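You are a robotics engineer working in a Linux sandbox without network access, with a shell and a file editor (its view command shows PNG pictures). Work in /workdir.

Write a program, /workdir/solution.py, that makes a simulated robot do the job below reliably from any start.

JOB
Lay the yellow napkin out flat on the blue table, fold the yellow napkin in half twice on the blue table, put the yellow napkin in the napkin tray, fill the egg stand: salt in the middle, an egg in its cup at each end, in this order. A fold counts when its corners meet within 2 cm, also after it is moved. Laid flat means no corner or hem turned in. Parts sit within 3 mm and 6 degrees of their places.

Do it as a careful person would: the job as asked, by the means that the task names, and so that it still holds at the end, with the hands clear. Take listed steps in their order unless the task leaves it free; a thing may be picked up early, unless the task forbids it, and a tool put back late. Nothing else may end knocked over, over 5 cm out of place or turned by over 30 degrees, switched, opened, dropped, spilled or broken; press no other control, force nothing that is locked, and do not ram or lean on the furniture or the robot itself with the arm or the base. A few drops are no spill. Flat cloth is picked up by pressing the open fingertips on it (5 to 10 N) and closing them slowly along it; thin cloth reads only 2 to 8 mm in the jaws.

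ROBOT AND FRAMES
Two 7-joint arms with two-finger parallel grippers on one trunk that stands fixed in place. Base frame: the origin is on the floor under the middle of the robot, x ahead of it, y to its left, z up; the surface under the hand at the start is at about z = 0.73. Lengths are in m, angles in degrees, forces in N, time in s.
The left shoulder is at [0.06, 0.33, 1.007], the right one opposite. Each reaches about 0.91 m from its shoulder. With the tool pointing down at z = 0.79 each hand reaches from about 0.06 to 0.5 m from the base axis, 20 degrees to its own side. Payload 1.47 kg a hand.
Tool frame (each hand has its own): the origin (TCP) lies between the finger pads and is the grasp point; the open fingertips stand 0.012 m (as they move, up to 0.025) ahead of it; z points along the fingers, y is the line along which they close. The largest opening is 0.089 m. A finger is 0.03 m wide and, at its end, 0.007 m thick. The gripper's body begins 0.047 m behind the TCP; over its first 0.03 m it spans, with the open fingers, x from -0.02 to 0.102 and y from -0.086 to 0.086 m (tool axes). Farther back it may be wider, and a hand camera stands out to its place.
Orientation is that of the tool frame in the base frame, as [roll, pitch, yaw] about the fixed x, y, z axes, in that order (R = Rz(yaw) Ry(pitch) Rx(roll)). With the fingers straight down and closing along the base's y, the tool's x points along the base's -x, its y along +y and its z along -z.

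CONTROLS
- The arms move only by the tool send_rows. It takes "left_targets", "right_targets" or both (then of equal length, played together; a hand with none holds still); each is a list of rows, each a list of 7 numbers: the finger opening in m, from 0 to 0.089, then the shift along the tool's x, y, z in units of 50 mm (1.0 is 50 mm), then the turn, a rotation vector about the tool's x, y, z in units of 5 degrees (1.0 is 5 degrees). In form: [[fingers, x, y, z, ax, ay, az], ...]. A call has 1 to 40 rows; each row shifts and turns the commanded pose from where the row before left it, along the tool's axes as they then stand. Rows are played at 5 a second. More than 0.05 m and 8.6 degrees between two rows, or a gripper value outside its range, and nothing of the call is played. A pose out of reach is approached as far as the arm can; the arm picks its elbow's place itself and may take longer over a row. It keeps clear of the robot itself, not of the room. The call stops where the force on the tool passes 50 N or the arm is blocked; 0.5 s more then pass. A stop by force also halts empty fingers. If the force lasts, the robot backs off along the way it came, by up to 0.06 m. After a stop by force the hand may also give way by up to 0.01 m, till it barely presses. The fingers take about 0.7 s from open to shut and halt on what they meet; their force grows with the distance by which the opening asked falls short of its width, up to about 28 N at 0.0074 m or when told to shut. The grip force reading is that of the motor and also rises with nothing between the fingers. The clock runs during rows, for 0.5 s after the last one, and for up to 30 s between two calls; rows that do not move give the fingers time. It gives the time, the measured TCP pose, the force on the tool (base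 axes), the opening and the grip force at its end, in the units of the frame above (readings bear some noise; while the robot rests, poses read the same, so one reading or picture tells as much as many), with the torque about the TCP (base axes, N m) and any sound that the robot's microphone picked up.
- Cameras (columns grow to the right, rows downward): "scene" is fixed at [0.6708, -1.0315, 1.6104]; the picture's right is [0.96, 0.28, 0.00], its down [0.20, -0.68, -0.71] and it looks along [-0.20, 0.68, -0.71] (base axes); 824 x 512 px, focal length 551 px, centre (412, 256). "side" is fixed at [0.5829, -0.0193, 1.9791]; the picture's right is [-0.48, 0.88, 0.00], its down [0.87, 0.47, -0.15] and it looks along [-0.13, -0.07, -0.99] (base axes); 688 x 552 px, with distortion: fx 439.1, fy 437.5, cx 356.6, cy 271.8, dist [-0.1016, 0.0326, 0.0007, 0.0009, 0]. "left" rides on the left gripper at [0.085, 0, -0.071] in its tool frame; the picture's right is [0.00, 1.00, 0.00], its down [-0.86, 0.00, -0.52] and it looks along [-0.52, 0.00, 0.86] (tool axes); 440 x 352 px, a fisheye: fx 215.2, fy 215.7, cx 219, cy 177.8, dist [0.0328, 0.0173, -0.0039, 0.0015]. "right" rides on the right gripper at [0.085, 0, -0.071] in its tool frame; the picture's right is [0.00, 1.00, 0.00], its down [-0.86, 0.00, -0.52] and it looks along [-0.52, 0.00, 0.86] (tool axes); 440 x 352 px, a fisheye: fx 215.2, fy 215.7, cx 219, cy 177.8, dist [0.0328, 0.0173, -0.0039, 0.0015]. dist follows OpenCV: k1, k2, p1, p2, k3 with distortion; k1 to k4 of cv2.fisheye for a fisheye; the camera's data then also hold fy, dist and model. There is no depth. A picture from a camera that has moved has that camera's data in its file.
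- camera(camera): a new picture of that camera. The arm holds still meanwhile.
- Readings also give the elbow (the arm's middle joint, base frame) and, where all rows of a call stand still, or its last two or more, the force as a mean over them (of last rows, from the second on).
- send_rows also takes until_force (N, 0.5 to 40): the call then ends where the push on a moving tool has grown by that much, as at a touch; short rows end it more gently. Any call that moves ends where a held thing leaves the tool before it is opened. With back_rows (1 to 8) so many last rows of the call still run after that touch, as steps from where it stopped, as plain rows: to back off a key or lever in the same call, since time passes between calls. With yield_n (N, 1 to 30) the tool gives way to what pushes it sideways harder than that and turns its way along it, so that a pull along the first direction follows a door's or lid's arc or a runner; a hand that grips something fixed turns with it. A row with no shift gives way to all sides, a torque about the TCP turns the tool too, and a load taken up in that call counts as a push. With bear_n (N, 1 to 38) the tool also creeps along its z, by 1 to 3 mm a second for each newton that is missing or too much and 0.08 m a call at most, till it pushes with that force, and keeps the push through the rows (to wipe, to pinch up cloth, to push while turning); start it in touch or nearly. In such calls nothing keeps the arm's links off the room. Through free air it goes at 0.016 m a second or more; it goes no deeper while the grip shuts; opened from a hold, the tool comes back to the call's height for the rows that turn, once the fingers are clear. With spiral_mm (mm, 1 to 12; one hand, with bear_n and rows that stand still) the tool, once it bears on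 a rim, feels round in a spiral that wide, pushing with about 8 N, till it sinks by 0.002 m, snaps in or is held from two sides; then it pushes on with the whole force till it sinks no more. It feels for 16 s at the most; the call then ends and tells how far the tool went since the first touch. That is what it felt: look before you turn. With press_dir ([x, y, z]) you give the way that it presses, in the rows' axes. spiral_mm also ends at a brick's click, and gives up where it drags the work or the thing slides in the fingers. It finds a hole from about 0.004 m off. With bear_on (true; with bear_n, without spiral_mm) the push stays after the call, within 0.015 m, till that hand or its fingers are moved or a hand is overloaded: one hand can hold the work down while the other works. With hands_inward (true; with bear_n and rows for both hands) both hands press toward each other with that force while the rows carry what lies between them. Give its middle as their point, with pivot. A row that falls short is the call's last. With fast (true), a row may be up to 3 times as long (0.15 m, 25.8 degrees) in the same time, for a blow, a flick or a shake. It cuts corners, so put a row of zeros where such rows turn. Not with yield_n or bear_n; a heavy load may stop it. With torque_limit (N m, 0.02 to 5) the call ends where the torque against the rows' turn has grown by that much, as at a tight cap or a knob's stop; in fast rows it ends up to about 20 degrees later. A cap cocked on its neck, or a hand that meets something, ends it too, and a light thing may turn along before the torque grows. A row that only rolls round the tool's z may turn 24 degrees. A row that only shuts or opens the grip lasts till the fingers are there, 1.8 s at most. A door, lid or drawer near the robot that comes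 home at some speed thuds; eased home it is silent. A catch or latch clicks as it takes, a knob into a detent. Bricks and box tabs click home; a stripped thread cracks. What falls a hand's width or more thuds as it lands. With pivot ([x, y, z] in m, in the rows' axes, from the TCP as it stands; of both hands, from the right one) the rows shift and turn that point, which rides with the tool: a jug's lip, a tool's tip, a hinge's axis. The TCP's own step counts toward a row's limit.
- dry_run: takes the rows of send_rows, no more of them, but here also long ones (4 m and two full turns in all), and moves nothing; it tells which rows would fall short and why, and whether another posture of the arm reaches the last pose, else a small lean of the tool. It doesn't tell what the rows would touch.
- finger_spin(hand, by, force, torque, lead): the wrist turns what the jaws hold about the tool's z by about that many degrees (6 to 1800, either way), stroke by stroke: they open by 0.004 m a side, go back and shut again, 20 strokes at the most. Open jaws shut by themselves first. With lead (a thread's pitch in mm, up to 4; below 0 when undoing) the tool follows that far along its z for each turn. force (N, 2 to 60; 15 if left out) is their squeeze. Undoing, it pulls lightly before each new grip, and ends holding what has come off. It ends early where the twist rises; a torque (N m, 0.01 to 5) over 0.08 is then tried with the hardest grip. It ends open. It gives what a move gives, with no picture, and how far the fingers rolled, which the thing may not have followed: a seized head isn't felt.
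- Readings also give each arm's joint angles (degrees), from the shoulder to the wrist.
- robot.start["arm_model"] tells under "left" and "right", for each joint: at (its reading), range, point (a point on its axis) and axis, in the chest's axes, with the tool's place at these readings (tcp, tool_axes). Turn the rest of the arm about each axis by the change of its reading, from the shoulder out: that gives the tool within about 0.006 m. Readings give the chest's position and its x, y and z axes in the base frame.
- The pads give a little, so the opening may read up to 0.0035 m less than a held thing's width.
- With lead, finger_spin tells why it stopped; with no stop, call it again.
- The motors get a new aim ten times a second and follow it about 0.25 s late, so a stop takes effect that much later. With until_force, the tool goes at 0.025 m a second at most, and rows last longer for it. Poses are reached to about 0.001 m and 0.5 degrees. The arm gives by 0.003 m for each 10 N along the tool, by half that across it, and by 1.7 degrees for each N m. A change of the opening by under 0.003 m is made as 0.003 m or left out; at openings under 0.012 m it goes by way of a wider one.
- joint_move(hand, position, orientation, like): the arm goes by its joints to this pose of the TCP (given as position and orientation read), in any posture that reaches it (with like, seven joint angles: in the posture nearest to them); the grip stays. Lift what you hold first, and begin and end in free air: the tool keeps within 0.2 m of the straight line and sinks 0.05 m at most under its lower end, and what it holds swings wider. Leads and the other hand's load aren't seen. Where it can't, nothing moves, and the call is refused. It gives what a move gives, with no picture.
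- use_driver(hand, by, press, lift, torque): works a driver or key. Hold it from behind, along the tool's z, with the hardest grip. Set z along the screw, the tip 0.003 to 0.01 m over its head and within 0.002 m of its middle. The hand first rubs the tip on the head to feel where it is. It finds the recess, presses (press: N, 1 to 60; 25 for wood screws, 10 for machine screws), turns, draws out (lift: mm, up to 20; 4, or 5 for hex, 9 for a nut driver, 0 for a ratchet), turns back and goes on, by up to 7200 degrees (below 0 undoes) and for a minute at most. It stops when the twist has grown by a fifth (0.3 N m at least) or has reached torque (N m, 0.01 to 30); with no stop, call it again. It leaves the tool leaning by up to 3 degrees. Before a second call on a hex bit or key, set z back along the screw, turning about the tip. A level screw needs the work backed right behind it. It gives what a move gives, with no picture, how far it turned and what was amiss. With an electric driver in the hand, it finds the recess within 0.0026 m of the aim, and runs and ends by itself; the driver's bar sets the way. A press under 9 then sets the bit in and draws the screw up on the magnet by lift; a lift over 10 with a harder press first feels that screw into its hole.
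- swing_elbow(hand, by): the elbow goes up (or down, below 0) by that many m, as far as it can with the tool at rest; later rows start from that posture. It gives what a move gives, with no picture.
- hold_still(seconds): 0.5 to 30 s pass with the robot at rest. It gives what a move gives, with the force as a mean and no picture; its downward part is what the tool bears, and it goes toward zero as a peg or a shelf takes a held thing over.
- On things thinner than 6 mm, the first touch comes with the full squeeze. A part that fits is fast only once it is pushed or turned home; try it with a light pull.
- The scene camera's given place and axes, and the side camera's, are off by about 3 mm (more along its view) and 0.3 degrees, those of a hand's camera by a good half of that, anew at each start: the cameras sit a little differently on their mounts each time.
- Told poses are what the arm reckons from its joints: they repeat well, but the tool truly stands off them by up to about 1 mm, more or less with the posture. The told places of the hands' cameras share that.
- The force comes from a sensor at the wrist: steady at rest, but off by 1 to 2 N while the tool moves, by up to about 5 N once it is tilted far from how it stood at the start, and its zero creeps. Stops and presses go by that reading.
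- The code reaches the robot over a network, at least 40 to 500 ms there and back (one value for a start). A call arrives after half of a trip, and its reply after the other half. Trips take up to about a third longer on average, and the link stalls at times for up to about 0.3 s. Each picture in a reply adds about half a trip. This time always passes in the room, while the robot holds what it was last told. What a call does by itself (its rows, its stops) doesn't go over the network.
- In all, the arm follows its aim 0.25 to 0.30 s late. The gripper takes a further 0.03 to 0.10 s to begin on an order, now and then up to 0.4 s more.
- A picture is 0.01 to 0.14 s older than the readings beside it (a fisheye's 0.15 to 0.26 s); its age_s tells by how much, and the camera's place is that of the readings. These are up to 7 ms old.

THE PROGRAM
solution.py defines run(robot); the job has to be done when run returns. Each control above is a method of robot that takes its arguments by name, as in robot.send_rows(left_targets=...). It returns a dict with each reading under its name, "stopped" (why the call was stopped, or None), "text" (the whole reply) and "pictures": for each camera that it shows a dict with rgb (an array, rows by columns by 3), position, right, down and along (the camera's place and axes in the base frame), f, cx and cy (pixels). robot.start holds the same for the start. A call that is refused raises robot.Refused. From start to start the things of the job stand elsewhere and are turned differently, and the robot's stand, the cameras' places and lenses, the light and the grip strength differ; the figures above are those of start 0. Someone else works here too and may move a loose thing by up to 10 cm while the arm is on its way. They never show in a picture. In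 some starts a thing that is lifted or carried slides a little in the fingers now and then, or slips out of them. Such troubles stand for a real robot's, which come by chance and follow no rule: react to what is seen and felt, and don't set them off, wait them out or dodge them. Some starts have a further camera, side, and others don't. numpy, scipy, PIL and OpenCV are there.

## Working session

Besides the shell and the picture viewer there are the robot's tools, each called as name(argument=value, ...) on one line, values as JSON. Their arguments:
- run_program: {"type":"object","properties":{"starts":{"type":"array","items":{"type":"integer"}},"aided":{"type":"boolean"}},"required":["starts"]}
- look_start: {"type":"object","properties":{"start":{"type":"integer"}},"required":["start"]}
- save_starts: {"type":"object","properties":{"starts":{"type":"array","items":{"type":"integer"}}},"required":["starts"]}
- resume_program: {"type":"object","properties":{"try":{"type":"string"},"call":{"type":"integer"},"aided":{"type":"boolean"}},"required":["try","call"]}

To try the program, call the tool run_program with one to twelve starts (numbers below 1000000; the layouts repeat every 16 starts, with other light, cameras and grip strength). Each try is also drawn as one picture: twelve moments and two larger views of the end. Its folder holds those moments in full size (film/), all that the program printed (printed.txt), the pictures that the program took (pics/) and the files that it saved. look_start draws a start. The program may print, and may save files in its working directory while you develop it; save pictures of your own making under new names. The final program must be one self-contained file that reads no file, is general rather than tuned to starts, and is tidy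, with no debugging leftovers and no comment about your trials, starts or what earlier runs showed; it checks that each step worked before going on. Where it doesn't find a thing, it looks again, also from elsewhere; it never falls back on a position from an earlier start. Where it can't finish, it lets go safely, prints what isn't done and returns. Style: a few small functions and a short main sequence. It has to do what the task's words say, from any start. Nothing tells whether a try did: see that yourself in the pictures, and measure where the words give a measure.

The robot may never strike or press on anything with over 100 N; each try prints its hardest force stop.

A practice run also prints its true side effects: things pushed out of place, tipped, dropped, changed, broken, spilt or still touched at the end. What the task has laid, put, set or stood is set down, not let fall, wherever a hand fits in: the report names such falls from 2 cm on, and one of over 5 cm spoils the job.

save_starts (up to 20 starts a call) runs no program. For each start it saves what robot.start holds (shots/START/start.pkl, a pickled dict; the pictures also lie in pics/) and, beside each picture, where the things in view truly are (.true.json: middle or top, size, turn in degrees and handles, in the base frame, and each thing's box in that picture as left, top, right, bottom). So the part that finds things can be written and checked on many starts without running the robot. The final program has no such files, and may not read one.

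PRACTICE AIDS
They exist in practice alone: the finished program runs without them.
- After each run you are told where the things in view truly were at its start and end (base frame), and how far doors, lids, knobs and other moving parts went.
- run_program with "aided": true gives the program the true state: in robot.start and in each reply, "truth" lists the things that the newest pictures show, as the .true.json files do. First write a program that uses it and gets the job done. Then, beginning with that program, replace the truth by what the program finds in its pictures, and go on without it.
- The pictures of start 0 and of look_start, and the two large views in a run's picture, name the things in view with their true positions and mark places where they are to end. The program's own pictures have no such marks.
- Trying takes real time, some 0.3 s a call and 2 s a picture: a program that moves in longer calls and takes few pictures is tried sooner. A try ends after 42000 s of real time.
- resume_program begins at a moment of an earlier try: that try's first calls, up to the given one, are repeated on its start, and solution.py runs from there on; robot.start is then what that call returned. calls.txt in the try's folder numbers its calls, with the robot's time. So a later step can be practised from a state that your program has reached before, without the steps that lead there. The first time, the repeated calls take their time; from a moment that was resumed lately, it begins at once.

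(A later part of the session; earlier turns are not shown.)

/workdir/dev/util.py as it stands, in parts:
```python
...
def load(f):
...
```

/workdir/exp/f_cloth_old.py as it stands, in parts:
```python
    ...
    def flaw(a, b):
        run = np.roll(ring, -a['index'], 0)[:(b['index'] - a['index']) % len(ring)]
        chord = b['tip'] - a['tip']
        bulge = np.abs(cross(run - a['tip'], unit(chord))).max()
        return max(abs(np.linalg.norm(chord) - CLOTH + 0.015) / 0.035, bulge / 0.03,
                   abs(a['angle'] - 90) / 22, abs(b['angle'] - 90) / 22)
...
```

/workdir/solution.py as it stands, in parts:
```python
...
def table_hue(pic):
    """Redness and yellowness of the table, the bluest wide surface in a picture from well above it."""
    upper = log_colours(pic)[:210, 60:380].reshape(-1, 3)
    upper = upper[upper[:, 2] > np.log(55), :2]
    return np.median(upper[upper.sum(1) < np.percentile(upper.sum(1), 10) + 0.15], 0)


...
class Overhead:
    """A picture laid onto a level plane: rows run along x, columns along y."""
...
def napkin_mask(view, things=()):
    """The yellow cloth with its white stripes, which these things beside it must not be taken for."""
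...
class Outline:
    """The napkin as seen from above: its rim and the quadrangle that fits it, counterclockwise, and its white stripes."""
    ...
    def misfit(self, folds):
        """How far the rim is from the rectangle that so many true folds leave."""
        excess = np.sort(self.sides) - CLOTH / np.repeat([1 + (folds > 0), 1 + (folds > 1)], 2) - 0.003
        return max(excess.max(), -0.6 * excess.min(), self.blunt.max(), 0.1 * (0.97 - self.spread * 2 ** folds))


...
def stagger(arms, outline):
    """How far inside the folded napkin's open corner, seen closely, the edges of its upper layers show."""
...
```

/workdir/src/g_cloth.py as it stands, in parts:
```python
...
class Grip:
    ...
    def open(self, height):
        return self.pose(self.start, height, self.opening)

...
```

```bash
cd /workdir && for s in 224 228 230 233 234; do echo "== $s"; ls runs/063_start$s/pics/*.png | xargs -n1 basename | tr '\n' ' '; echo; done; cat runs/063_start228/printed.txt | head; sed -n 60,175p runs/063_start228/calls.txt | cut -c1-110; ls *.py *.sh v | head -120
```

```text
== 224
000_left.png 000_right.png 000_scene.png 000_side.png 002_left.png 004_left.png 005_right.png 008_left.png 011_left.png 013_left.png 016_left.png 026_left.png 029_left.png 031_left.png 034_left.png 036_left.png 039_left.png 041_left.png 044_left.png 046_left.png 049_left.png 051_left.png 054_left.png 056_left.png 059_left.png 070_left.png 073_right.png 075_right.png 078_right.png 080_right.png 083_right.png 100_right.png 117_right.png 135_right.png 146_right.png 149_left.png 150_right.png 161_left.png 162_right.png 164_left.png 165_right.png 170_right.png 182_right.png 191_right.png 199_left.png 207_left.png 208_right.png 213_right.png 217_left.png 220_right.png 232_right.png 235_right.png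 239_right.png 252_right.png 264_left.png 266_left.png 268_left.png 270_left.png 279_left.png 281_left.png 283_left.png 286_left.png 294_left.png 297_left.png 299_left.png 301_left.png 309_left.png 312_left.png 314_left.png 316_left.png 324_left.png 327_left.png 329_left.png 331_left.png 339_left.png 
== 228
000_left.png 000_right.png 000_scene.png 000_side.png 002_left.png 004_left.png 005_right.png 008_left.png 011_left.png 013_left.png 016_left.png 026_left.png 029_left.png 031_left.png 042_left.png 048_right.png 050_right.png 053_right.png 055_right.png 058_right.png 076_right.png 094_right.png 111_right.png 122_right.png 133_right.png 136_left.png 137_right.png 147_left.png 148_right.png 150_left.png 151_right.png 157_right.png 167_right.png 177_right.png 182_left.png 190_left.png 192_right.png 197_right.png 200_left.png 204_right.png 214_right.png 216_right.png 220_right.png 232_right.png 244_left.png 246_left.png 248_left.png 251_left.png 259_left.png 262_left.png 264_left.png 266_left.png 275_left.png 277_left.png 279_left.png 281_left.png 290_left.png 292_left.png 294_left.png 296_left.png 305_left.png 307_left.png 309_left.png 311_left.png 320_left.png 
== 230
000_left.png 000_right.png 000_scene.png 000_side.png 002_left.png 004_left.png 005_right.png 008_left.png 010_left.png 013_left.png 015_left.png 026_left.png 029_left.png 031_left.png 042_left.png 045_left.png 047_left.png 058_left.png 062_right.png 065_right.png 067_right.png 070_right.png 072_right.png 086_right.png 103_right.png 120_right.png 137_right.png 154_right.png 169_right.png 186_right.png 197_right.png 208_right.png 219_right.png 233_right.png 244_right.png 247_left.png 248_right.png 258_left.png 259_right.png 261_left.png 262_right.png 267_right.png 277_right.png 287_right.png 292_left.png 300_left.png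 301_right.png 306_right.png 309_left.png 312_right.png 323_right.png 325_right.png 329_right.png 341_right.png 353_left.png 355_left.png 357_left.png 359_left.png 367_left.png 370_left.png 372_left.png 374_left.png 382_left.png 384_left.png 386_left.png 389_left.png 397_left.png 399_left.png 401_left.png 403_left.png 412_left.png 414_left.png 416_left.png 418_left.png 427_left.png 
== 233
000_left.png 000_right.png 000_scene.png 000_side.png 002_left.png 004_left.png 005_right.png 008_left.png 011_left.png 013_left.png 016_left.png 027_left.png 030_right.png 032_right.png 035_right.png 037_right.png 040_right.png 059_right.png 077_right.png 097_right.png 108_right.png 111_right.png 128_right.png 139_right.png 150_right.png 160_right.png 164_left.png 165_right.png 175_left.png 176_right.png 178_left.png 179_right.png 185_right.png 195_right.png 204_right.png 210_left.png 218_left.png 219_right.png 224_right.png 241_right.png 256_right.png 271_right.png 281_right.png 285_left.png 286_right.png 295_left.png 296_right.png 298_left.png 299_right.png 305_right.png 314_right.png 324_right.png 329_left.png 337_left.png 338_right.png 343_right.png 346_left.png 349_right.png 359_right.png 361_right.png 365_right.png 379_right.png 390_left.png 393_left.png 395_left.png 397_left.png 405_left.png 407_left.png 409_left.png 412_left.png 424_left.png 426_left.png 428_left.png 430_left.png 439_left.png 441_left.png 443_left.png 445_left.png 454_left.png 456_left.png 458_left.png 460_left.png 468_left.png 
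== 234
000_left.png 000_right.png 000_scene.png 000_side.png 002_left.png 004_left.png 005_right.png 008_left.png 010_left.png 016_right.png 018_right.png 021_right.png 023_right.png 026_right.png 046_right.png 065_right.png 083_right.png 102_right.png 113_right.png 125_right.png 135_right.png 138_left.png 139_right.png 149_right.png 152_left.png 153_right.png 164_left.png 165_right.png 167_left.png 168_right.png 173_right.png 175_right.png 185_right.png 196_right.png 201_left.png 209_left.png 210_right.png 216_right.png 219_left.png 222_right.png 233_right.png 235_right.png 240_right.png 253_right.png 265_left.png 267_left.png 269_left.png 271_left.png 273_left.png 275_left.png 277_left.png 280_left.png 282_left.png 284_left.png 293_left.png 295_left.png 297_left.png 299_left.png 308_left.png 310_left.png 312_left.png 314_left.png 325_left.png 327_left.png 329_left.png 331_left.png 340_left.png 342_left.png 344_left.png 346_left.png 355_left.png 
60 124.3 s dry_run
61 127.9 s send_rows
62 129.1 s send_rows
63 131.1 s send_rows
64 132.8 s send_rows
65 135.0 s send_rows
66 136.3 s send_rows
67 140.1 s send_rows
68 141.7 s send_rows
69 146.3 s send_rows
70 147.6 s send_rows
71 150.0 s send_rows
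72 153.4 s send_rows
73 153.6 s camera
74 154.6 s dry_run
75 157.6 s send_rows
76 158.8 s send_rows
77 160.7 s send_rows
78 162.3 s send_rows
79 164.4 s send_rows
80 165.6 s send_rows
81 169.7 s send_rows
82 171.5 s send_rows
83 176.2 s send_rows
84 177.4 s send_rows
85 179.9 s send_rows
86 182.7 s send_rows
87 182.9 s camera
88 184.7 s send_rows
89 184.8 s dry_run
90 188.1 s send_rows
91 189.2 s send_rows
92 191.0 s send_rows
93 192.7 s send_rows
94 195.1 s send_rows
95 196.8 s send_rows
96 200.1 s send_rows
97 200.2 s camera
98 200.6 s dry_run
99 202.7 s send_rows
100 204.6 s send_rows
101 207.2 s send_rows
102 208.8 s send_rows
103 210.7 s send_rows
104 212.4 s send_rows
105 214.4 s send_rows
106 214.6 s camera
107 215.0 s dry_run
108 216.9 s send_rows
109 217.0 s camera
110 217.3 s camera
111 218.6 s send_rows
112 220.4 s send_rows
113 222.1 s send_rows
114 224.1 s send_rows
115 225.4 s send_rows
116 228.8 s send_rows
117 230.1 s send_rows
118 234.6 s send_rows
119 234.7 s camera
120 234.9 s camera
121 236.7 s send_rows
122 236.8 s camera
123 237.1 s camera
124 239.0 s send_rows
125 240.3 s send_rows
126 241.9 s send_rows
127 243.8 s send_rows
128 243.9 s camera
129 244.3 s dry_run
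130 247.5 s send_rows
131 248.7 s send_rows
132 250.6 s send_rows
133 252.2 s send_rows
134 256.9 s send_rows
135 259.3 s send_rows
136 262.6 s send_rows
137 262.7 s camera
138 263.1 s dry_run
139 264.9 s send_rows
140 266.1 s send_rows
141 268.0 s send_rows
142 269.6 s send_rows
143 271.6 s send_rows
144 274.0 s send_rows
145 275.9 s send_rows
146 276.0 s camera
147 279.1 s send_rows
148 280.0 s swing_elbow
149 280.2 s dry_run
150 280.3 s dry_run
151 280.5 s camera
152 281.8 s send_rows
153 286.8 s send_rows
154 291.1 s send_rows
155 292.3 s send_rows
156 296.0 s send_rows
157 301.9 s send_rows
158 302.0 s camera
159 302.2 s camera
160 304.2 s send_rows
161 305.4 s send_rows
162 308.5 s send_rows
163 310.7 s send_rows
164 310.9 s camera
165 313.1 s send_rows
166 315.4 s send_rows
167 315.5 s camera
168 318.3 s send_rows
169 322.7 s send_rows
170 322.9 s camera
171 323.4 s dry_run
172 326.6 s send_rows
173 327.8 s send_rows
174 329.7 s send_rows
175 331.3 s send_rows
build.sh
mont.py
plot_layouts.py
solution.py
strip.py
x.sh

v:
a.png
b.png
chain.pkl
cloth.pkl
corners.pkl
f1b.pkl
f2f.npy
lay.png
m.jpg
m.png
m1.jpg
m2.jpg
nap.jpg
quarter.pkl
r59.pkl
r59b.pkl
raised.pkl
raised0.pkl
s.jpg
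scene_a.jpg
scene_b.jpg
tabs.pkl
z.jpg
```

```bash
cd /workdir && cat > /tmp/fail.py <<'E'
import cv2, numpy as np
rows={224:['170_right','213_right','217_left','252_right'],228:['157_right','197_right','200_left','232_right'],230:['267_right','306_right','309_left','341_right'],233:['305_right','343_right','346_left','379_right'],234:['173_right','216_right','219_left','253_right']}
out=[]
for s,ns in rows.items():
    r=[]
    for n in ns:
        im=cv2.imread(f'runs/063_start{s}/pics/{n}.png')
        cv2.putText(im,f'{s} {n}',(4,16),0,0.55,(0,0,255),2)
        r.append(im)
    out.append(np.hstack(r))
cv2.imwrite('v/fail.jpg',np.vstack(out),[1,90])
E
python3 /tmp/fail.py
```

```text
(no output)
```

View /workdir/v/fail.jpg

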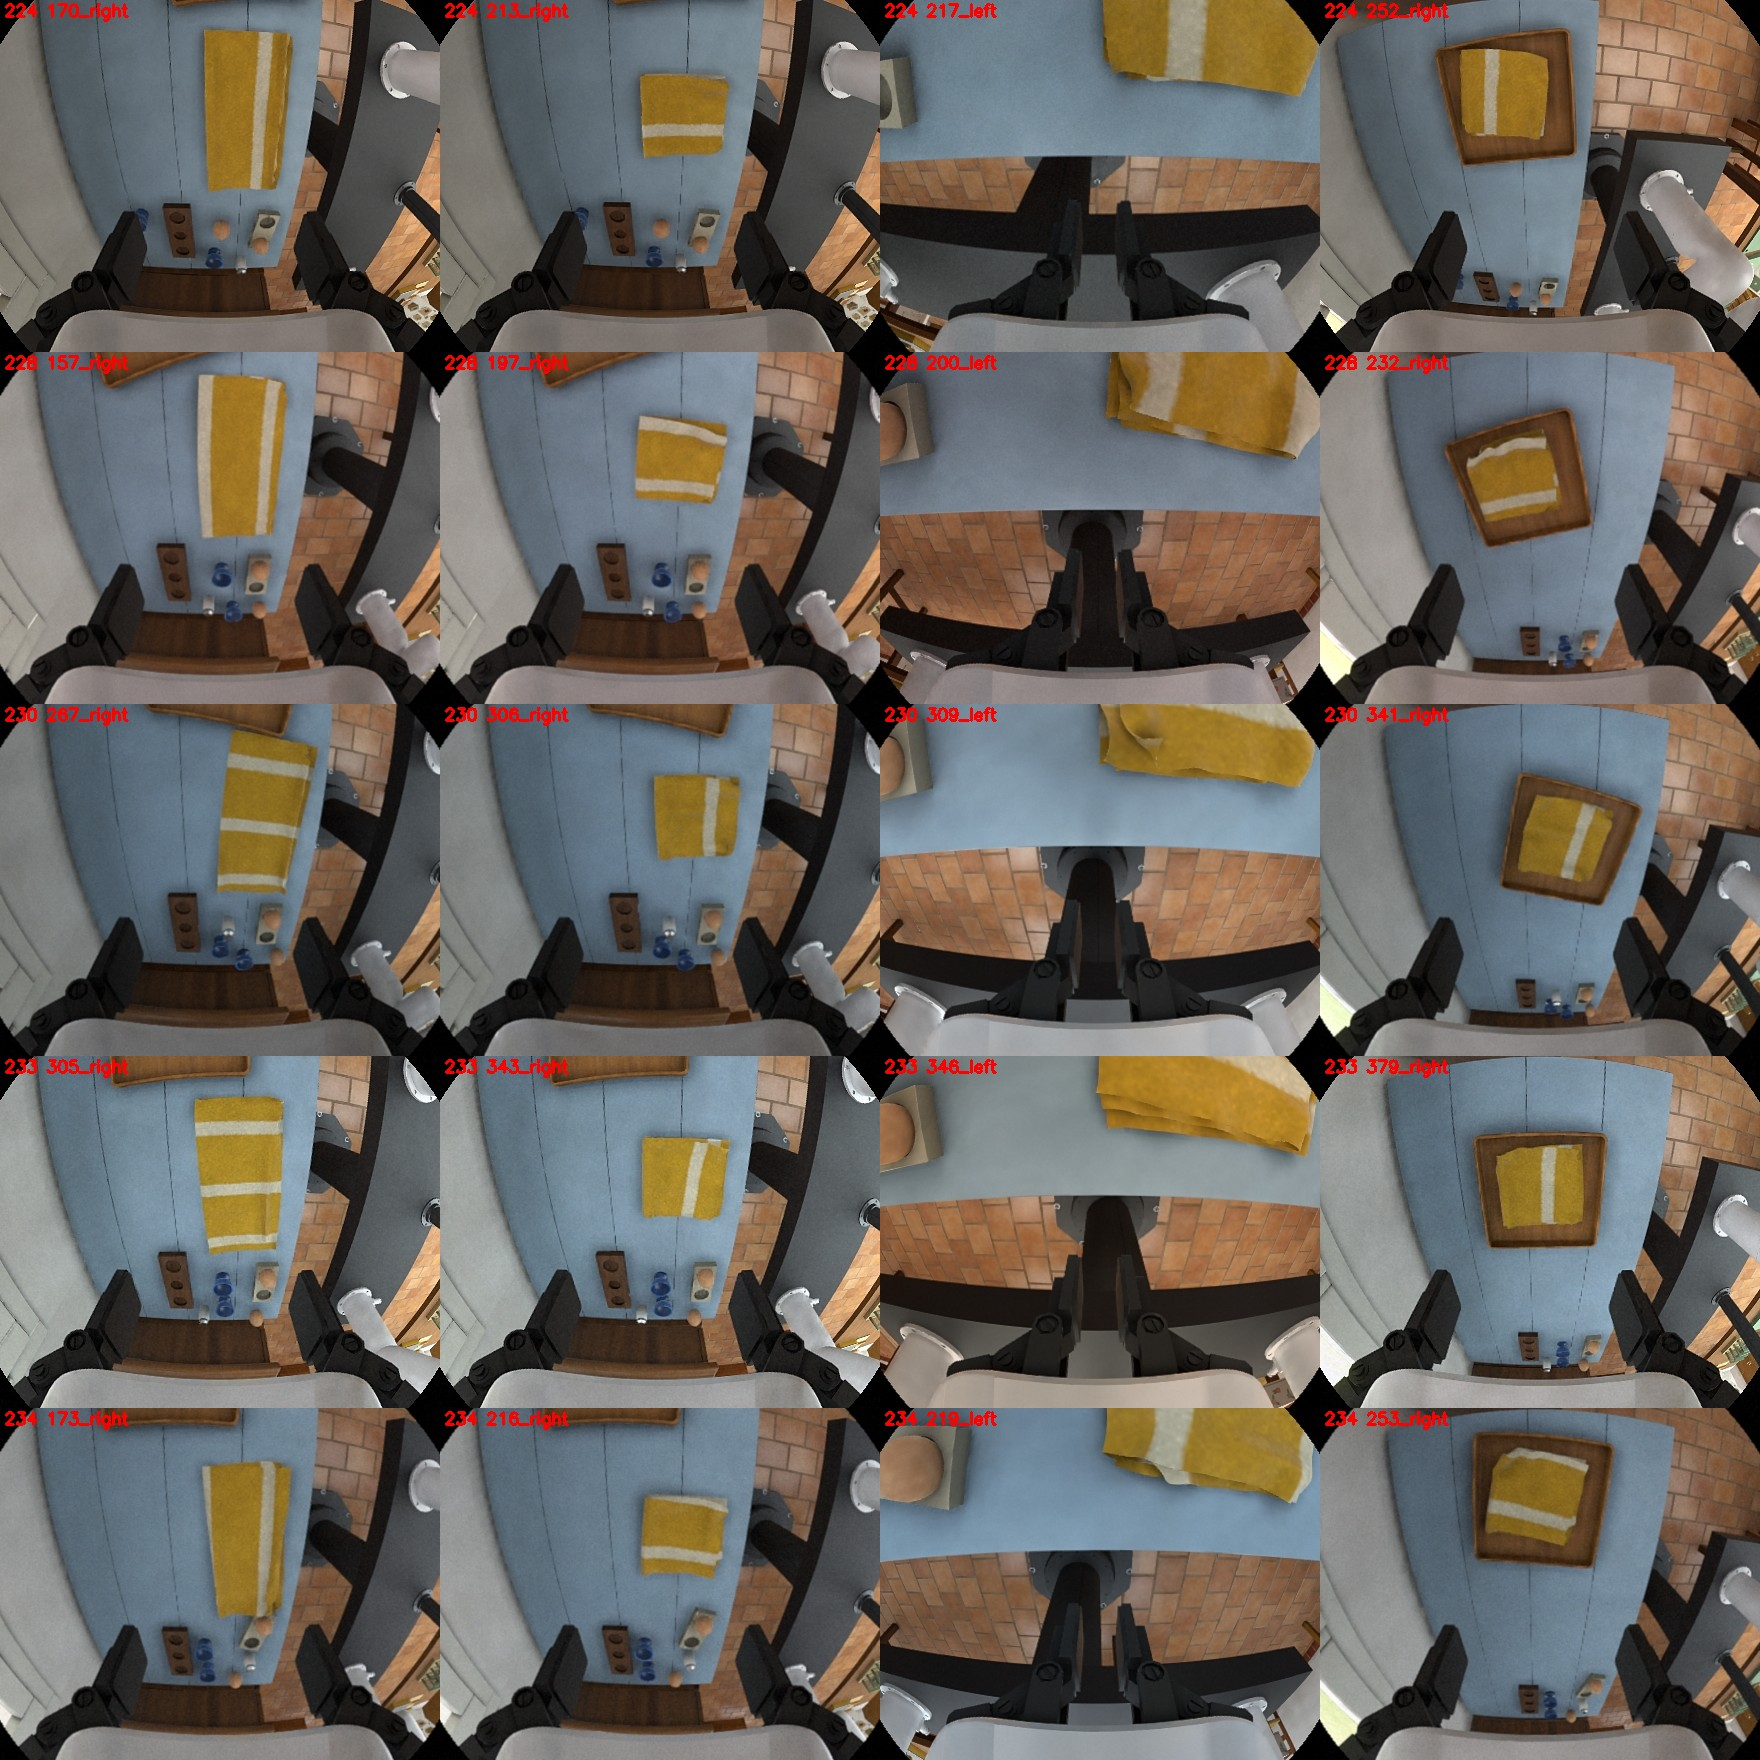

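```bash
cd /workdir && sed -n 186,262p solution.py && sed -n 899,1004p solution.py && sed -n 599,609p solution.py && sed -n 513,562p solution.py && grep -n "PATIENCE" solution.py && cat runs/063_start228/pics/200_left.json && cat strip.py && ls src* parts* 2>/dev/null; cat build.sh
```

```text
def project(pic, points):
    """Pixel (column, row) of base-frame points in a hand camera's fisheye picture."""
    v = np.asarray(points, float) - pic['position']
    x, y, z = v @ pic['right'], v @ pic['down'], v @ pic['along']
    r = np.maximum(np.hypot(x, y), 1e-9)
    angle = np.arctan2(r, z)
    scale = angle * np.polyval([*pic['dist'][::-1], 1], angle ** 2) / r
    return np.stack([pic['cx'] + pic['f'] * scale * x, pic['cy'] + pic['fy'] * scale * y], -1) - 0.5


def log_colours(pic):
    r, g, b = np.log(cv2.GaussianBlur(pic['rgb'].astype(np.float32), (0, 0), 0.6) + 4).transpose(2, 0, 1)
    return np.dstack([r - g, g - b, g])


def table_hue(pic):
    """Redness and yellowness of the table, the bluest wide surface in a picture from well above it."""
    upper = log_colours(pic)[:210, 60:380].reshape(-1, 3)
    upper = upper[upper[:, 2] > np.log(55), :2]
    return np.median(upper[upper.sum(1) < np.percentile(upper.sum(1), 10) + 0.15], 0)


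def tints(pic):
    """Per pixel, against the table's blue: redness, yellowness and brightness (log ratios)."""
    colours = log_colours(pic)
    upper = colours[:210, 60:380].reshape(-1, 3)
    off = np.abs(upper[:, :2] - pic['hue']).sum(1) + (upper[:, 2] < np.log(55))
    return colours - np.r_[pic['hue'], np.median(upper[off <= max(0.08, np.percentile(off, 3)), 2])].astype(np.float32)


class Overhead:
    """A picture laid onto a level plane: rows run along x, columns along y."""

    def __init__(self, pic, centre, half, z=TABLE, cell=0.001):
        self.cell, self.origin, self.z, self.lens = cell, np.asarray(centre[:2]) - half, z, pic['position']
        count = np.round(2 * np.broadcast_to(half, 2) / cell).astype(int)
        self.xy = self.origin + cell * np.moveaxis(np.indices(count), 0, -1)
        self.uv = project(pic, np.dstack([self.xy, np.full(count, z)])).astype(np.float32)
        self.red, self.yellow, self.light = cv2.remap(tints(pic), self.uv, None, cv2.INTER_LINEAR,
                                                      borderValue=(0, 0, -9)).transpose(2, 0, 1)

    def sample(self, image, xy):
        return ndimage.map_coordinates(image, np.moveaxis((xy - self.origin) / self.cell, -1, 0), order=1)

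    def silhouette(self, points):
        """The polygon, counterclockwise, that a convex body covers in this view."""
        rays = points - self.lens
        flat = (self.lens + rays * (self.z - self.lens[2]) / rays[:, 2:])[:, :2]
        return flat[cv2.convexHull(flat.astype(np.float32), returnPoints=False)[:, 0]]

    def covered(self, polygon, margin=0.0):
        mask = np.zeros(self.red.shape, np.uint8)
        cv2.fillPoly(mask, [np.round((polygon - self.origin) / self.cell).astype(np.int32)[:, ::-1]], 1)
        return morph(mask, cv2.MORPH_DILATE, round(margin / self.cell))


def disc(radius):
    return cv2.getStructuringElement(cv2.MORPH_ELLIPSE, (2 * radius + 1,) * 2)


def morph(mask, operation, radius):
    return cv2.morphologyEx(mask.astype(np.uint8), operation, disc(radius)) > 0


def napkin_mask(view, things=()):
    """The yellow cloth with its white stripes, which these things beside it must not be taken for."""
    yellow = morph((view.yellow > 0.42) & (view.yellow > 1.6 * view.red) & (view.light > -1.2), cv2.MORPH_OPEN, 2)
    wood = morph((view.red > 0.33) & (view.yellow < 1.35 * view.red), cv2.MORPH_OPEN, 4)
    pale = (view.red + view.yellow > 0.25) & (view.light > -0.7) & ~morph(wood, cv2.MORPH_DILATE, 3)
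    for thing in things:
        pale &= ~view.covered(view.silhouette(thing.body()), 0.005) | (thing.kind == 'tray')
    rim = view.red + view.yellow > 0.45 * cv2.dilate(view.red + view.yellow, disc(3))
    mask = morph(yellow | (pale & rim & morph(yellow, cv2.MORPH_DILATE, 16)), cv2.MORPH_CLOSE, 2)
    labels, count = ndimage.label(morph(mask, cv2.MORPH_OPEN, 1))
    if count == 0:
        return mask
    return ndimage.binary_fill_holes(labels == 1 + np.argmax(ndimage.sum(yellow, labels, range(1, count + 1))))
class Outline:
    """The napkin as seen from above: its rim and the quadrangle that fits it, counterclockwise, and its white stripes."""

    def __init__(self, view, mask):
        self.view, self.rim = view, trace(view, mask)
        self.middle, self.corners = view.xy[mask].mean(0), quadrangle(self.rim)
        self.sides = np.linalg.norm(np.roll(self.corners, -1, 0) - self.corners, axis=1)
        self.blunt = spatial.distance.cdist(self.corners, self.rim).min(1)
        self.spread = cv2.contourArea(self.rim.astype(np.float32)) / CLOTH ** 2
        self.white = (view.yellow < 0.66 * np.percentile(view.yellow[mask], 70)).astype(np.float32)
        back, ahead = self.rim - np.roll(self.rim, 14, 0), np.roll(self.rim, -14, 0) - self.rim
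        self.bend = np.degrees(np.arctan2(cross(back, ahead), (back * ahead).sum(1)))
        self.tips = np.flatnonzero((self.bend == ndimage.maximum_filter1d(self.bend, 25, mode='wrap')) & (self.bend > 33))

    def nearest(self, xy):
        return self.rim[np.linalg.norm(self.rim - xy, axis=1).argmin()]

    def walk(self, i, way):
        return self.rim[(i + way * np.arange(400)) % len(self.rim)]

    def stripe_beside(self, points, inward):
        """How well a stripe runs along these points at one of the margins that it keeps from a hem."""
        near = np.linspace(0.002, 0.006, 3)
        margins = np.add.outer(STRIPE_MARGINS, (-0.002, 0, 0.002)).reshape(-1, 1, 1, 1)
        inner, outer = (self.view.sample(self.white, points + (margins + offsets[:, None, None]) * inward).mean((1, 2))
                        for offsets in (np.r_[near, STRIPE - near], np.r_[-near, STRIPE + near]))
        return (inner - outer).max()

    def corner(self, i):
        """How surely a tip is a corner of the cloth: square, with a stripe along one of its hems."""
        ahead, back = self.walk(i, 1), self.walk(i, -1)
        flanks = unit(ahead[40] - ahead[8]), unit(back[40] - back[8])
        if abs(flanks[0] @ flanks[1]) > 0.32:
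            return 0.0
        apex = meeting(ahead[8], flanks[0], back[8], flanks[1])
        match = max(self.stripe_beside(apex + np.outer(np.arange(0.008, 0.06, 0.003), a), b) for a, b in (flanks, flanks[::-1]))
        return ramp(match, 0.45, 0.7) * ramp(np.linalg.norm(apex - self.rim[i]), 0.016, 0.007)

    def hem(self, i, j):
        """How surely the rim from i to j is one hem: straight, with the stripes beside it or square to it."""
        count, chord = (j - i) % len(self.rim), self.rim[j] - self.rim[i]
        straight = ramp(np.linalg.norm(chord) * 1000 / max(count, 1), 0.88, 0.96)
        if not straight or not 80 < count < 370:
            return 0.0
        points, inward = self.walk(i, 1)[6:count - 6:4], normal(unit(chord))
        band = self.view.sample(self.white, points + np.arange(0.005, 0.05, 0.004)[:, None, None] * inward)
        square = band.mean(0).var() / (band.var() + 0.02)
        return straight * max(0.15, ramp(self.stripe_beside(points, inward), 0.25, 0.6), 0.8 * ramp(square, 0.4, 0.7))

    def sites(self):
        sites, step = [], round(INSET * 1000)
        for i in self.tips:
            ahead, back, corner, tip = self.walk(i, 1), self.walk(i, -1), self.corner(i), ramp(self.bend[i], 30, 100)
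            sites += [Site(i, flank[step], way * normal(unit(flank[42] - flank[6])), corner, 0.6 * tip) for way, flank in ((1, ahead), (-1, back))]
            if self.bend[i] > 55:
                sites.append(Site(i, ahead[0], unit(ahead[25] + back[25] - 2 * ahead[0]), corner, tip))
        for i in range(0, len(self.rim), 18):
            if np.abs(np.roll(self.bend, 16 - i)[:33]).max() < 33:
                sites.append(Site(i, self.rim[i], normal(unit(self.walk(i, 1)[14] - self.walk(i, -1)[14])), 0.0, 0.0))
        return sites

    def worth(self, a, b):
        """How much holding these two sites promises to open the napkin, and whether they end one whole hem."""
        a, b = (a, b) if (b.index - a.index) % len(self.rim) < len(self.rim) / 2 else (b, a)
        chord, hem = self.rim[b.index] - self.rim[a.index], self.hem(a.index, b.index)
        length, across = np.linalg.norm(chord), ramp(min(s.inward @ normal(unit(chord)) for s in (a, b)), 0.5, 0.9)
        whole = hem * across * ramp(length, CLOTH - 0.03, CLOTH - 0.012) * (length < CLOTH + 0.015) * ramp(min(a.tip, b.tip), 0.2, 0.4)
        doubled = hem * min(a.corner, b.corner) * (length < CLOTH - 0.03)
        ends = sum(0.8 * s.corner + 0.3 * s.tip for s in (a, b)) * (1 - 0.7 * doubled)
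        return ends + min(length, 0.33) / 0.3 + (1.5 * hem + 2 * whole) * (0.7 + 0.3 * across), whole > 0.3

    def facing(self, way):
        """The corners, counterclockwise, beginning with the side that faces this way."""
        return np.roll(self.corners, -np.argmax(cross(way, np.roll(self.corners, -1, 0) - self.corners) / self.sides), 0)

    def is_flat(self, slack=0.0):
        return self.spread > 0.95 - 3 * slack and self.sides.min() > CLOTH - 0.016 - slack and self.blunt.max() < 0.009 + slack

    def misfit(self, folds):
        """How far the rim is from the rectangle that so many true folds leave."""
        excess = np.sort(self.sides) - CLOTH / np.repeat([1 + (folds > 0), 1 + (folds > 1)], 2) - 0.003
        return max(excess.max(), -0.6 * excess.min(), self.blunt.max(), 0.1 * (0.97 - self.spread * 2 ** folds))


def aside(hand, xy):
    return at((0.38, xy[1] + SIDE[hand] * 0.3), 1.06), down(270 * SIDE[hand]), OPEN


def view_napkin(arms, table, xy, z=TABLE):
    """Looks from above, and again from elsewhere while the napkin is not wholly in view."""
    others = [table.spot(0.2, 0.5), table.spot(0.2, 0.25), table.spot(0.2, 0.75)]
    for attempt in range(5):
        xy = np.clip(xy, table.spot(0.1, 0.8), table.spot(0.26, 0.25))
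        arms.settle({'right': eye(xy, 0.42, -270), 'left': aside('left', (0, min(xy[1], table.left - 0.4)))})
        view = Overhead(arms.picture('right'), xy, 0.32, z)
        mask = napkin_mask(view, table.things) & (view.xy[..., 0] > table.front - 0.03)
        if mask.sum() < 3000:
            xy = others[attempt % 3]
            continue
        outline = Outline(view, mask)
        if np.abs(outline.rim[:, 1] - xy[1]).max() < 0.22 or np.abs(outline.middle[1] - xy[1]) < 0.03:
            return outline
        xy = outline.middle
    raise Failed('the napkin is not in view')


def rise(arms):
    return {'left': (at(arms.position('left'), max(CLEAR, arms.position('left')[2])),)}


def look_down(arms, xy, yaw=180, height=CLEAR):
    """A picture from the left camera, right above this place."""
    p = at(xy + 0.085 * heading(yaw), height)
    arms.travel(rise(arms), {'left': (p, reaching('left', p, yaw), 0.02)}, {})
    return arms.picture('left')


class Table:
    """The table's front and left edges, and the rigid things on it."""

    def __init__(self, arms):
        arms.settle({h: (np.array([0.33, 0.27 * SIDE[h], 1.08]), down(0), OPEN) for h in HANDS})
        self.front, self.left = table_edges(arms.picture('left'))
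        self.things = []
        self.survey(arms, {'left': SMALL, 'right': ['tray']})

    def spot(self, from_front, from_left):
        return np.array([self.front + from_front, self.left - from_left])

    def all(self, kind):
        return [t for t in self.things if t.kind == kind]

    def one(self, kind):
        return self.all(kind)[0]

    def on_top(self, xy):
        return (xy[..., 0] > self.front - 0.005) & (xy[..., 0] < self.front + 0.55) & (np.abs(self.left - 0.51 - xy[..., 1]) < 0.5)

    def survey(self, arms, wanted):
        """Finds the kinds wanted of each hand's camera, from further places if need be."""
        middles = {'left': self.spot(0.18, 0.23), 'right': self.spot(0.23, 0.76)}
        for shift, yaw in (((0, 0), 0), ((0.02, 0), 90), ((-0.04, 0.08), 45), ((0.04, 0.14), 135)):
            arms.travel({h: eye(middles[h] + np.multiply(shift, (1, -SIDE[h])), 0.4, yaw * SIDE[h]) for h in wanted})
            for hand, kinds in wanted.items():
                view = Overhead(arms.picture(hand), middles[hand], 0.34)
                self.things = [t for t in self.things if t.kind not in kinds]
                self.things += find(view, kinds, self.on_top(view.xy), self.things)
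            wanted = {h: kinds for h, kinds in wanted.items() if any(len(self.all(k)) < kinds.count(k) for k in kinds)}
            if not wanted:
                return
        raise Failed('not everything was found on the table')

    def room(self, xy, skip=None):
        """Free table around these places."""
        return np.min([t.gap(xy) for t in self.things if t is not skip], 0)

    def leeway(self, points, skip=()):
        """How near these points in space come to the things, or to the cabinet at the table's left end."""
        beside = lambda t: np.abs(t.gap(points[:, :2]) + 0.003) - 0.003 if t.kind == 'tray' else t.gap(points[:, :2])
        gaps = [np.maximum(beside(t), points[:, 2] - t.top()) for t in self.things if t not in skip]
        return np.min([*gaps, np.maximum(self.left - points[:, 1], points[:, 2] - 0.9)])

    def floor(self, xy, margin, skip=()):
        """The height of what lies under these places, or within the margin of them."""
        return np.max([np.where(t.gap(xy) < margin, t.top(), TABLE) for t in self.things if t not in skip], 0)


1354:PATIENCE = 840                          # the time after which a poor fold is no longer begun anew
1690:        if arms.state['time'] > PATIENCE:
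{"position": [0.4885, -0.0269, 0.8802], "right": [-0.0008, -1.0, -0.0001], "down": [-0.8586, 0.0006, 0.5127], "along": [-0.5127, 0.0004, -0.8586], "f": 215.2, "cx": 219.0, "cy": 177.8, "fy": 215.7, "dist": [0.0328, 0.0173, -0.0039, 0.0015], "model": "fisheye", "age_s": 0.22}import ast,glob,re
src=''.join(open(f).read() for f in sorted(glob.glob('/workdir/src/[a-z]_*.py')) if 'y_debug' not in f)
DEBUG={'log','truth','mark','note','note_things','note_close','posture','peek','shot','in_tray'}
lines=src.split('\n'); drop=set()
def noisy(n):
    if isinstance(n,ast.Expr):
        vs=n.value.elts if isinstance(n.value,ast.Tuple) else [n.value]
        return all(isinstance(v,ast.Call) and isinstance(v.func,ast.Name) and v.func.id in DEBUG for v in vs)
    return isinstance(n,ast.If) and not n.orelse and all(map(noisy,n.body))
for n in ast.walk(ast.parse(src)):
    if noisy(n): drop|=set(range(n.lineno-1,n.end_lineno))
out='\n'.join(l for i,l in enumerate(lines) if i not in drop and not l.endswith('# debug'))
for a,b in [("    widths = np.array([arms.width(h) for h in bar.hands])\n","")]:
    assert out.count(a)==1,a; out=out.replace(a,b)
open('/workdir/solution.py','w').write(out)
tree=ast.parse(out)
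loads=[n.id for n in ast.walk(tree) if isinstance(n,ast.Name) and isinstance(n.ctx,ast.Load)]+[n.attr for n in ast.walk(tree) if isinstance(n,ast.Attribute) and isinstance(n.ctx,ast.Load)]
for n in ast.walk(tree):
    if isinstance(n,(ast.FunctionDef,ast.ClassDef)) and n.name not in loads and n.name not in('run','__init__'): print('unused def',n.name)
    if isinstance(n,ast.Attribute) and isinstance(n.ctx,ast.Store) and n.attr not in loads: print('unused attr',n.attr)
    if isinstance(n,ast.alias) and (n.asname or n.name) not in loads: print('unused import',n.name)
    if isinstance(n,ast.FunctionDef):
        used={m.id for m in ast.walk(n) if isinstance(m,ast.Name) and isinstance(m.ctx,ast.Load)}
        for name in {m.id for m in ast.walk(n) if isinstance(m,ast.Name) and isinstance(m.ctx,ast.Store)}|{a.arg for a in n.args.args}:
            if name not in used and name not in('_','attempt','self'): print('unused',name,'in',n.name)
for n in tree.body:
    if isinstance(n,ast.Assign):
        for m in ast.walk(n):
            if isinstance(m,ast.Name) and isinstance(m.ctx,ast.Store) and m.id not in loads: print('unused global',m.id)
import builtins
defined=set(dir(builtins))|{n.id for n in ast.walk(tree) if isinstance(n,ast.Name) and isinstance(n.ctx,ast.Store)}|{n.name for n in ast.walk(tree) if isinstance(n,(ast.FunctionDef,ast.ClassDef,ast.ExceptHandler))}|{n.arg for n in ast.walk(tree) if isinstance(n,ast.arg)}|{n.asname or n.name for n in ast.walk(tree) if isinstance(n,ast.alias)}
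print('undefined',{n.id for n in ast.walk(tree) if isinstance(n,ast.Name)}-defined,len(out.split('\n')),'lines')
src:
a_head.py
b_arms.py
c_vision.py
d_things.py
e_place.py
f_napkin.py
g_cloth.py
h_fold.py
y_debug.py
z_main.py
cd /workdir; cat src/[a-z]_*.py > solution.py; python3 -c "import solution"
```

```bash
cd /workdir && cat > /tmp/close.py <<'E'
import cv2, numpy as np, glob, json, os
spread={224:31,225:11,226:9,227:19,228:26,229:14,230:39,231:14,232:16,233:28,234:45,235:11}
tiles=[]
for s,v in spread.items():
    fs=sorted(glob.glob(f'runs/063_start{s}/pics/*.png'))
    names=[os.path.basename(f)[:-4] for f in fs]
    hits=[]
    for i,(f,n) in enumerate(zip(fs,names)):
        if n.endswith('left') and i>5 and names[i-1].endswith('right') and i+1<len(names) and names[i+1].endswith('right'):
            j=json.load(open(f[:-4]+'.json'))
            p=j.get('position') or j.get('camera',{}).get('position')
            if abs(p[2]-0.881)<0.004: hits.append((names[i-1],n))
    print(s,v,hits)
    im=cv2.imread(f'runs/063_start{s}/pics/{hits[-1][1]}.png')[:130,200:440]
    im=cv2.resize(im,None,fx=2,fy=2,interpolation=cv2.INTER_CUBIC)
    cv2.putText(im,f'{s}: {v} mm',(4,250),0,0.8,(0,0,255),2)
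    tiles.append(im)
cv2.imwrite('v/close.jpg',np.vstack([np.hstack(tiles[i:i+3]) for i in range(0,12,3)]),[1,92])
E
python3 /tmp/close.py
```

```text
224 31 [('213_right', '217_left')]
225 11 [('182_right', '185_left')]
226 9 [('209_right', '213_left')]
227 19 [('188_right', '191_left')]
228 26 [('197_right', '200_left')]
229 14 [('229_right', '232_left')]
230 39 [('306_right', '309_left')]
231 14 [('189_right', '193_left')]
232 16 [('152_right', '156_left')]
233 28 [('343_right', '346_left')]
234 45 [('216_right', '219_left')]
235 11 [('261_right', '264_left')]
```

View /workdir/v/close.jpg

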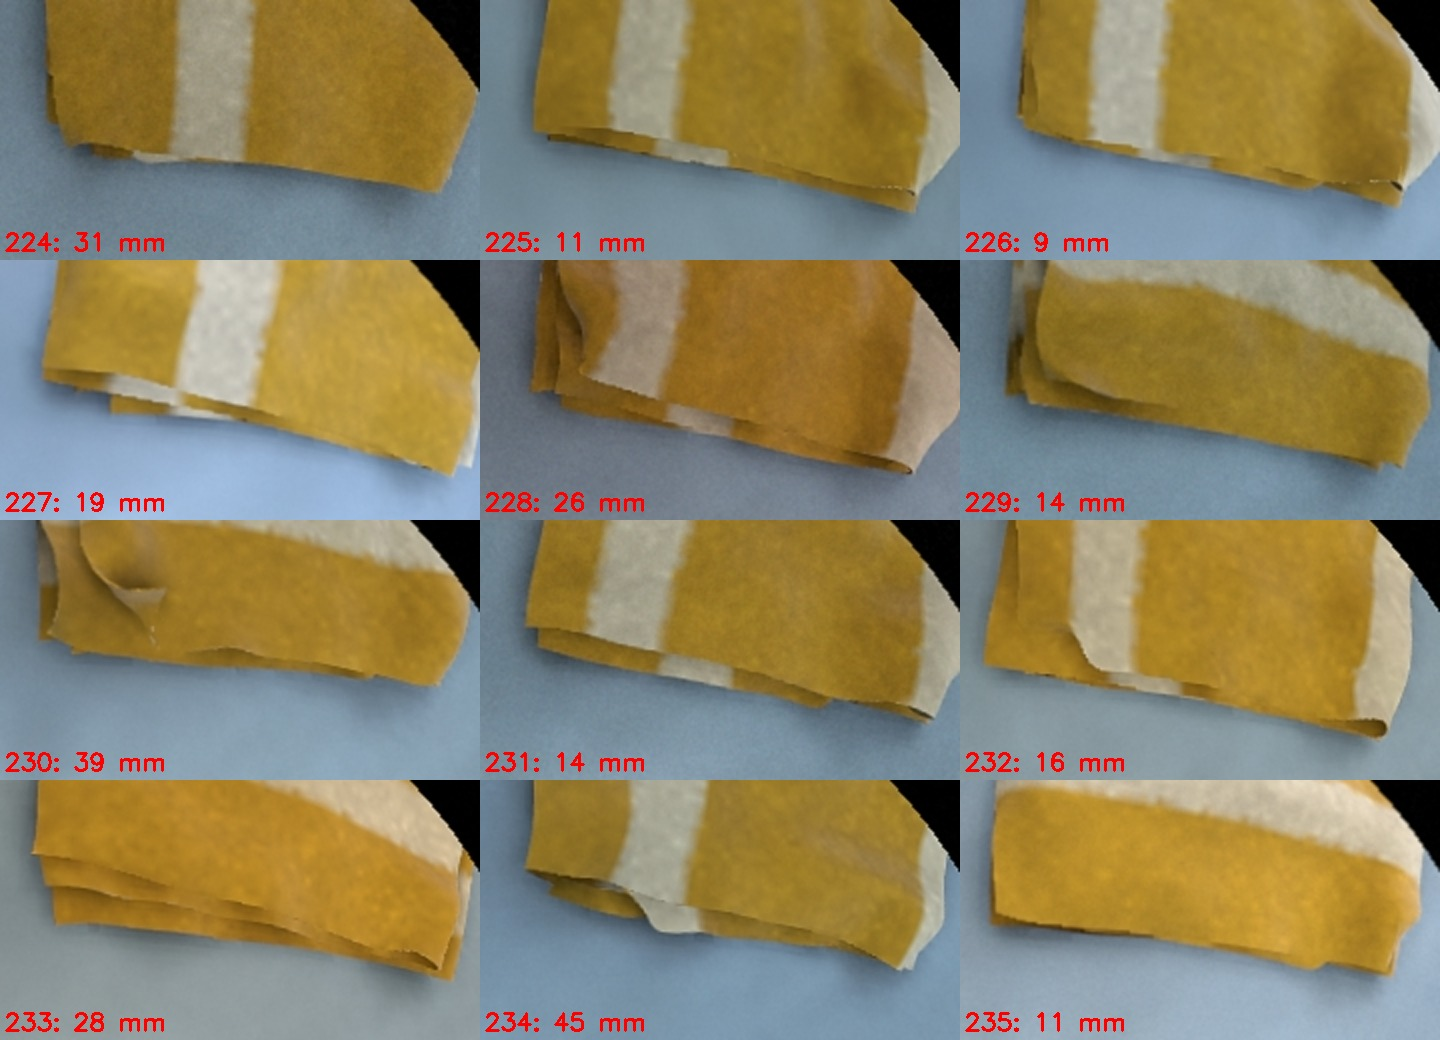

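```bash
cd /workdir && sed -n 103,184p solution.py && cat > /tmp/flaw.py <<'E'
import sys; sys.path.insert(0,'/workdir')
import json, numpy as np, cv2
import solution as S
T={224:(31,'213_right','217_left'),225:(11,'182_right','185_left'),226:(9,'209_right','213_left'),227:(19,'188_right','191_left'),228:(26,'197_right','200_left'),229:(14,'229_right','232_left'),230:(39,'306_right','309_left'),231:(14,'189_right','193_left'),232:(16,'152_right','156_left'),233:(28,'343_right','346_left'),234:(45,'216_right','219_left'),235:(11,'261_right','264_left')}
def load(s,n,hue=None):
    f=f'runs/063_start{s}/pics/{n}'
    p={k:(np.array(v) if isinstance(v,list) else v) for k,v in json.load(open(f+'.json')).items()}
    p['rgb']=cv2.imread(f+'.png')[...,::-1].copy()
    p['hue']=S.table_hue(p) if hue is None else hue
    return p
class A:
    def travel(self,*a): pass
    def position(self,h): return np.zeros(3)
for s,(v,r,l) in sorted(T.items(),key=lambda t:t[1][0]):
    pr=load(s,r,load(s,'005_right')['hue']); pl=load(s,l,load(s,'002_left')['hue'])
    c=pl['position'][:2]+(0.07,-0.08)
    view=S.Overhead(pr,c,0.16); o=S.Outline(view,S.napkin_mask(view))
    S.look_down=lambda *a,**k: pl
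    st=S.stagger(A(),o)
    print(s,v,'misfit %.1f stagger %.1f flaw %.1f'%(o.misfit(2)*1e3,st*1e3,(o.misfit(2)+.7*st)*1e3),'sides',np.round(o.sides*1e3),'blunt',np.round(o.blunt*1e3), 'T', open(f'runs/063_start{s}/calls.txt').read().split('\n')[-2].split()[1])
E
python3 /tmp/flaw.py
```

```text
class Arms:
    """Moves the hands along straight lines in the base frame and keeps the last readings."""

    def __init__(self, robot):
        self.robot = robot
        self.state = dict(robot.start)
        self.grip = {h: min(OPEN, self.state[h + '_width']) for h in HANDS}
        self.lens_offset = {h: np.zeros(3) for h in HANDS}
        self.hue = {}

    def position(self, hand):
        return np.array(self.state[hand + '_position'], float)

    def axes(self, hand):
        return Rotation.from_euler('xyz', self.state[hand + '_orientation'], degrees=True).as_matrix()

    def width(self, hand):
        return self.state[hand + '_width']

    def picture(self, hand):
        self.state.update(self.robot.camera(camera=hand))
        pic = self.state['pictures'][hand]
        return dict(pic, position=pic['position'] + self.axes(hand) @ self.lens_offset[hand],
                    hue=self.hue.setdefault(hand, table_hue(pic)))

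    def rows(self, legs, step, swing):
        now = {h: (self.position(h), self.axes(h), self.grip[h]) for h in HANDS if any(h in leg for leg in legs)}
        rows = {h: [] for h in now}
        for leg in legs:
            goal = {h: tuple(old if new is None else new for old, new in
                             itertools.zip_longest(now[h], leg.get(h, ()))) for h in now}
            ends = {h: (pack(h, *now[h]), pack(h, *goal[h])) for h in now}
            count = max([leg.get('rows', 1)] + [int(np.ceil(max(
                np.linalg.norm((b - a)[:3]) / leg.get('step', step),
                np.degrees(np.hypot(np.linalg.norm((b - a)[3:6]) * 1.3, (b - a)[6] * 1.05)) / swing))) for a, b in ends.values()])
            for h, (a, b) in ends.items():
                for p, axes, opening in map(unpack, np.linspace(a, b, count + 1)[1:]):
                    last_p, last_axes, _ = now[h]
                    twist = Rotation.from_matrix(last_axes.T @ axes).as_rotvec(degrees=True)
                    rows[h].append(np.r_[np.clip(opening, 0, OPEN), last_axes.T @ (p - last_p) / 0.05, twist / 5].tolist())
                    now[h] = (p, axes, opening)
        return rows, {h: pose[0] for h, pose in now.items()}

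    def move(self, *legs, step=0.048, **options):
        """Each leg maps hands to (position, axes, opening); None keeps a value. Returns what cut the move short."""
        rows, goals = self.rows(legs, step, 22 if options.get('fast') else 8)
        for i in range(0, len(next(iter(rows.values()))), 40):
            part = {h: r[i:i + 40] for h, r in rows.items()}
            self.state.update(self.robot.send_rows(**{h + '_targets': r for h, r in part.items()}, **options))
            if self.state['stopped']:
                return self.state['stopped']
            self.grip.update({h: r[-1][0] for h, r in part.items()})
        if any(np.linalg.norm(self.position(h) - goal) > 0.015 for h, goal in goals.items()):
            return 'out of reach'

    def travel(self, *legs):
        """A quick move through free air that comes to rest after each leg."""
        return self.move(*(part for leg in legs for part in (leg, {})), {}, step=0.09, fast=True)

    def can(self, *legs, step=0.09):
        rows, _ = self.rows(legs, step, 22)
        text = self.robot.dry_run(**{h + '_targets': r[:40] for h, r in rows.items()})['text']
        return 'fall short' not in text

    def swing_elbow(self, hand, by):
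        with contextlib.suppress(self.robot.Refused):
            self.state.update(self.robot.swing_elbow(hand=hand, by=by))

    def settle(self, poses):
        """Takes empty hands to these poses high over the table, by the joints if an arm has wound itself up."""
        self.travel(poses)
        for hand in [*poses] * 2:
            p, axes, _ = poses[hand]
            inward = -SIDE[hand] * bearing(from_shoulder(hand, p))
            like = [inward, 0, 0, 110, 0, 70, inward - 180 + SIDE[hand] * np.degrees(pack(hand, p, axes, 0)[6])]
            strain = np.abs(np.subtract(self.state[hand + '_joint angles'], like))[[0, 2, 3, 6]].max()
            if strain > 85 or np.linalg.norm(self.position(hand) - p) > 0.015:
                with contextlib.suppress(self.robot.Refused):
                    angles = Rotation.from_matrix(axes).as_euler('xyz', degrees=True)
                    self.state.update(self.robot.joint_move(hand=hand, position=list(p), orientation=list(angles), like=like))

# ---------------------------------------------------------------- pictures
226 9 misfit 6.9 stagger 6.1 flaw 11.1 sides [170. 158. 173. 167.] blunt [3. 3. 1. 7.] T 592.9
Traceback (most recent call last):
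  File "/tmp/flaw.py", line 15, in <module>
    pr=load(s,r,load(s,'005_right')['hue']); pl=load(s,l,load(s,'002_left')['hue'])
                ~~~~^^^^^^^^^^^^^^^
  File "/tmp/flaw.py", line 7, in load
    p={k:(np.array(v) if isinstance(v,list) else v) for k,v in json.load(open(f+'.json')).items()}
                                                                         ~~~~^^^^^^^^^^^
FileNotFoundError: [Errno 2] No such file or directory: 'runs/063_start225/pics/005_right.json'
```

```bash
cd /workdir && python3 - <<'E'
s=open('/tmp/flaw.py').read()
s=s.replace("load(s,'005_right')","load(s,first(s,'right'))").replace("load(s,'002_left')","load(s,first(s,'left'))")
s=s.replace("class A:","import glob,os\ndef first(s,h): return os.path.basename(sorted(glob.glob(f'runs/063_start{s}/pics/*_{h}.png'))[1])[:-4]\nclass A:")
open('/tmp/flaw.py','w').write(s)
E
python3 /tmp/flaw.py
```

```text
226 9 misfit 6.9 stagger 6.1 flaw 11.1 sides [170. 158. 173. 167.] blunt [3. 3. 1. 7.] T 592.9
225 11 misfit 11.0 stagger 6.9 flaw 15.8 sides [168. 167. 178. 171.] blunt [ 2. 11.  3.  5.] T 604.6
235 11 misfit 4.7 stagger 4.5 flaw 7.9 sides [168. 173. 171. 164.] blunt [4. 3. 2. 0.] T 649.1
229 14 misfit 5.4 stagger 10.5 flaw 12.8 sides [171. 170. 164. 167.] blunt [4. 5. 1. 4.] T 586.6
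231 14 misfit 11.4 stagger 10.2 flaw 18.6 sides [163. 169. 176. 175.] blunt [ 5. 11.  2.  5.] T 534.2
232 16 misfit 11.4 stagger 0.0 flaw 11.4 sides [166. 167. 171. 169.] blunt [ 3. 11.  2.  3.] T 451.9
227 19 misfit 6.0 stagger 13.3 flaw 15.4 sides [170. 171. 174. 173.] blunt [6. 4. 4. 4.] T 592.5
228 26 misfit 11.5 stagger 16.1 flaw 22.8 sides [172. 170. 173. 168.] blunt [ 7. 12.  4.  7.] T 536.0
233 28 misfit 7.3 stagger 20.2 flaw 21.5 sides [167. 165. 172. 173.] blunt [0. 4. 3. 7.] T 820.2
224 31 misfit 9.8 stagger 5.6 flaw 13.7 sides [168. 168. 172. 172.] blunt [10.  8.  5.  3.] T 563.7
230 39 misfit 6.2 stagger 23.6 flaw 22.7 sides [168. 169. 174. 170.] blunt [6. 5. 4. 5.] T 722.6
234 45 misfit 12.0 stagger 12.0 flaw 20.4 sides [158. 172. 179. 168.] blunt [ 9.  6.  4. 12.] T 575.0
```

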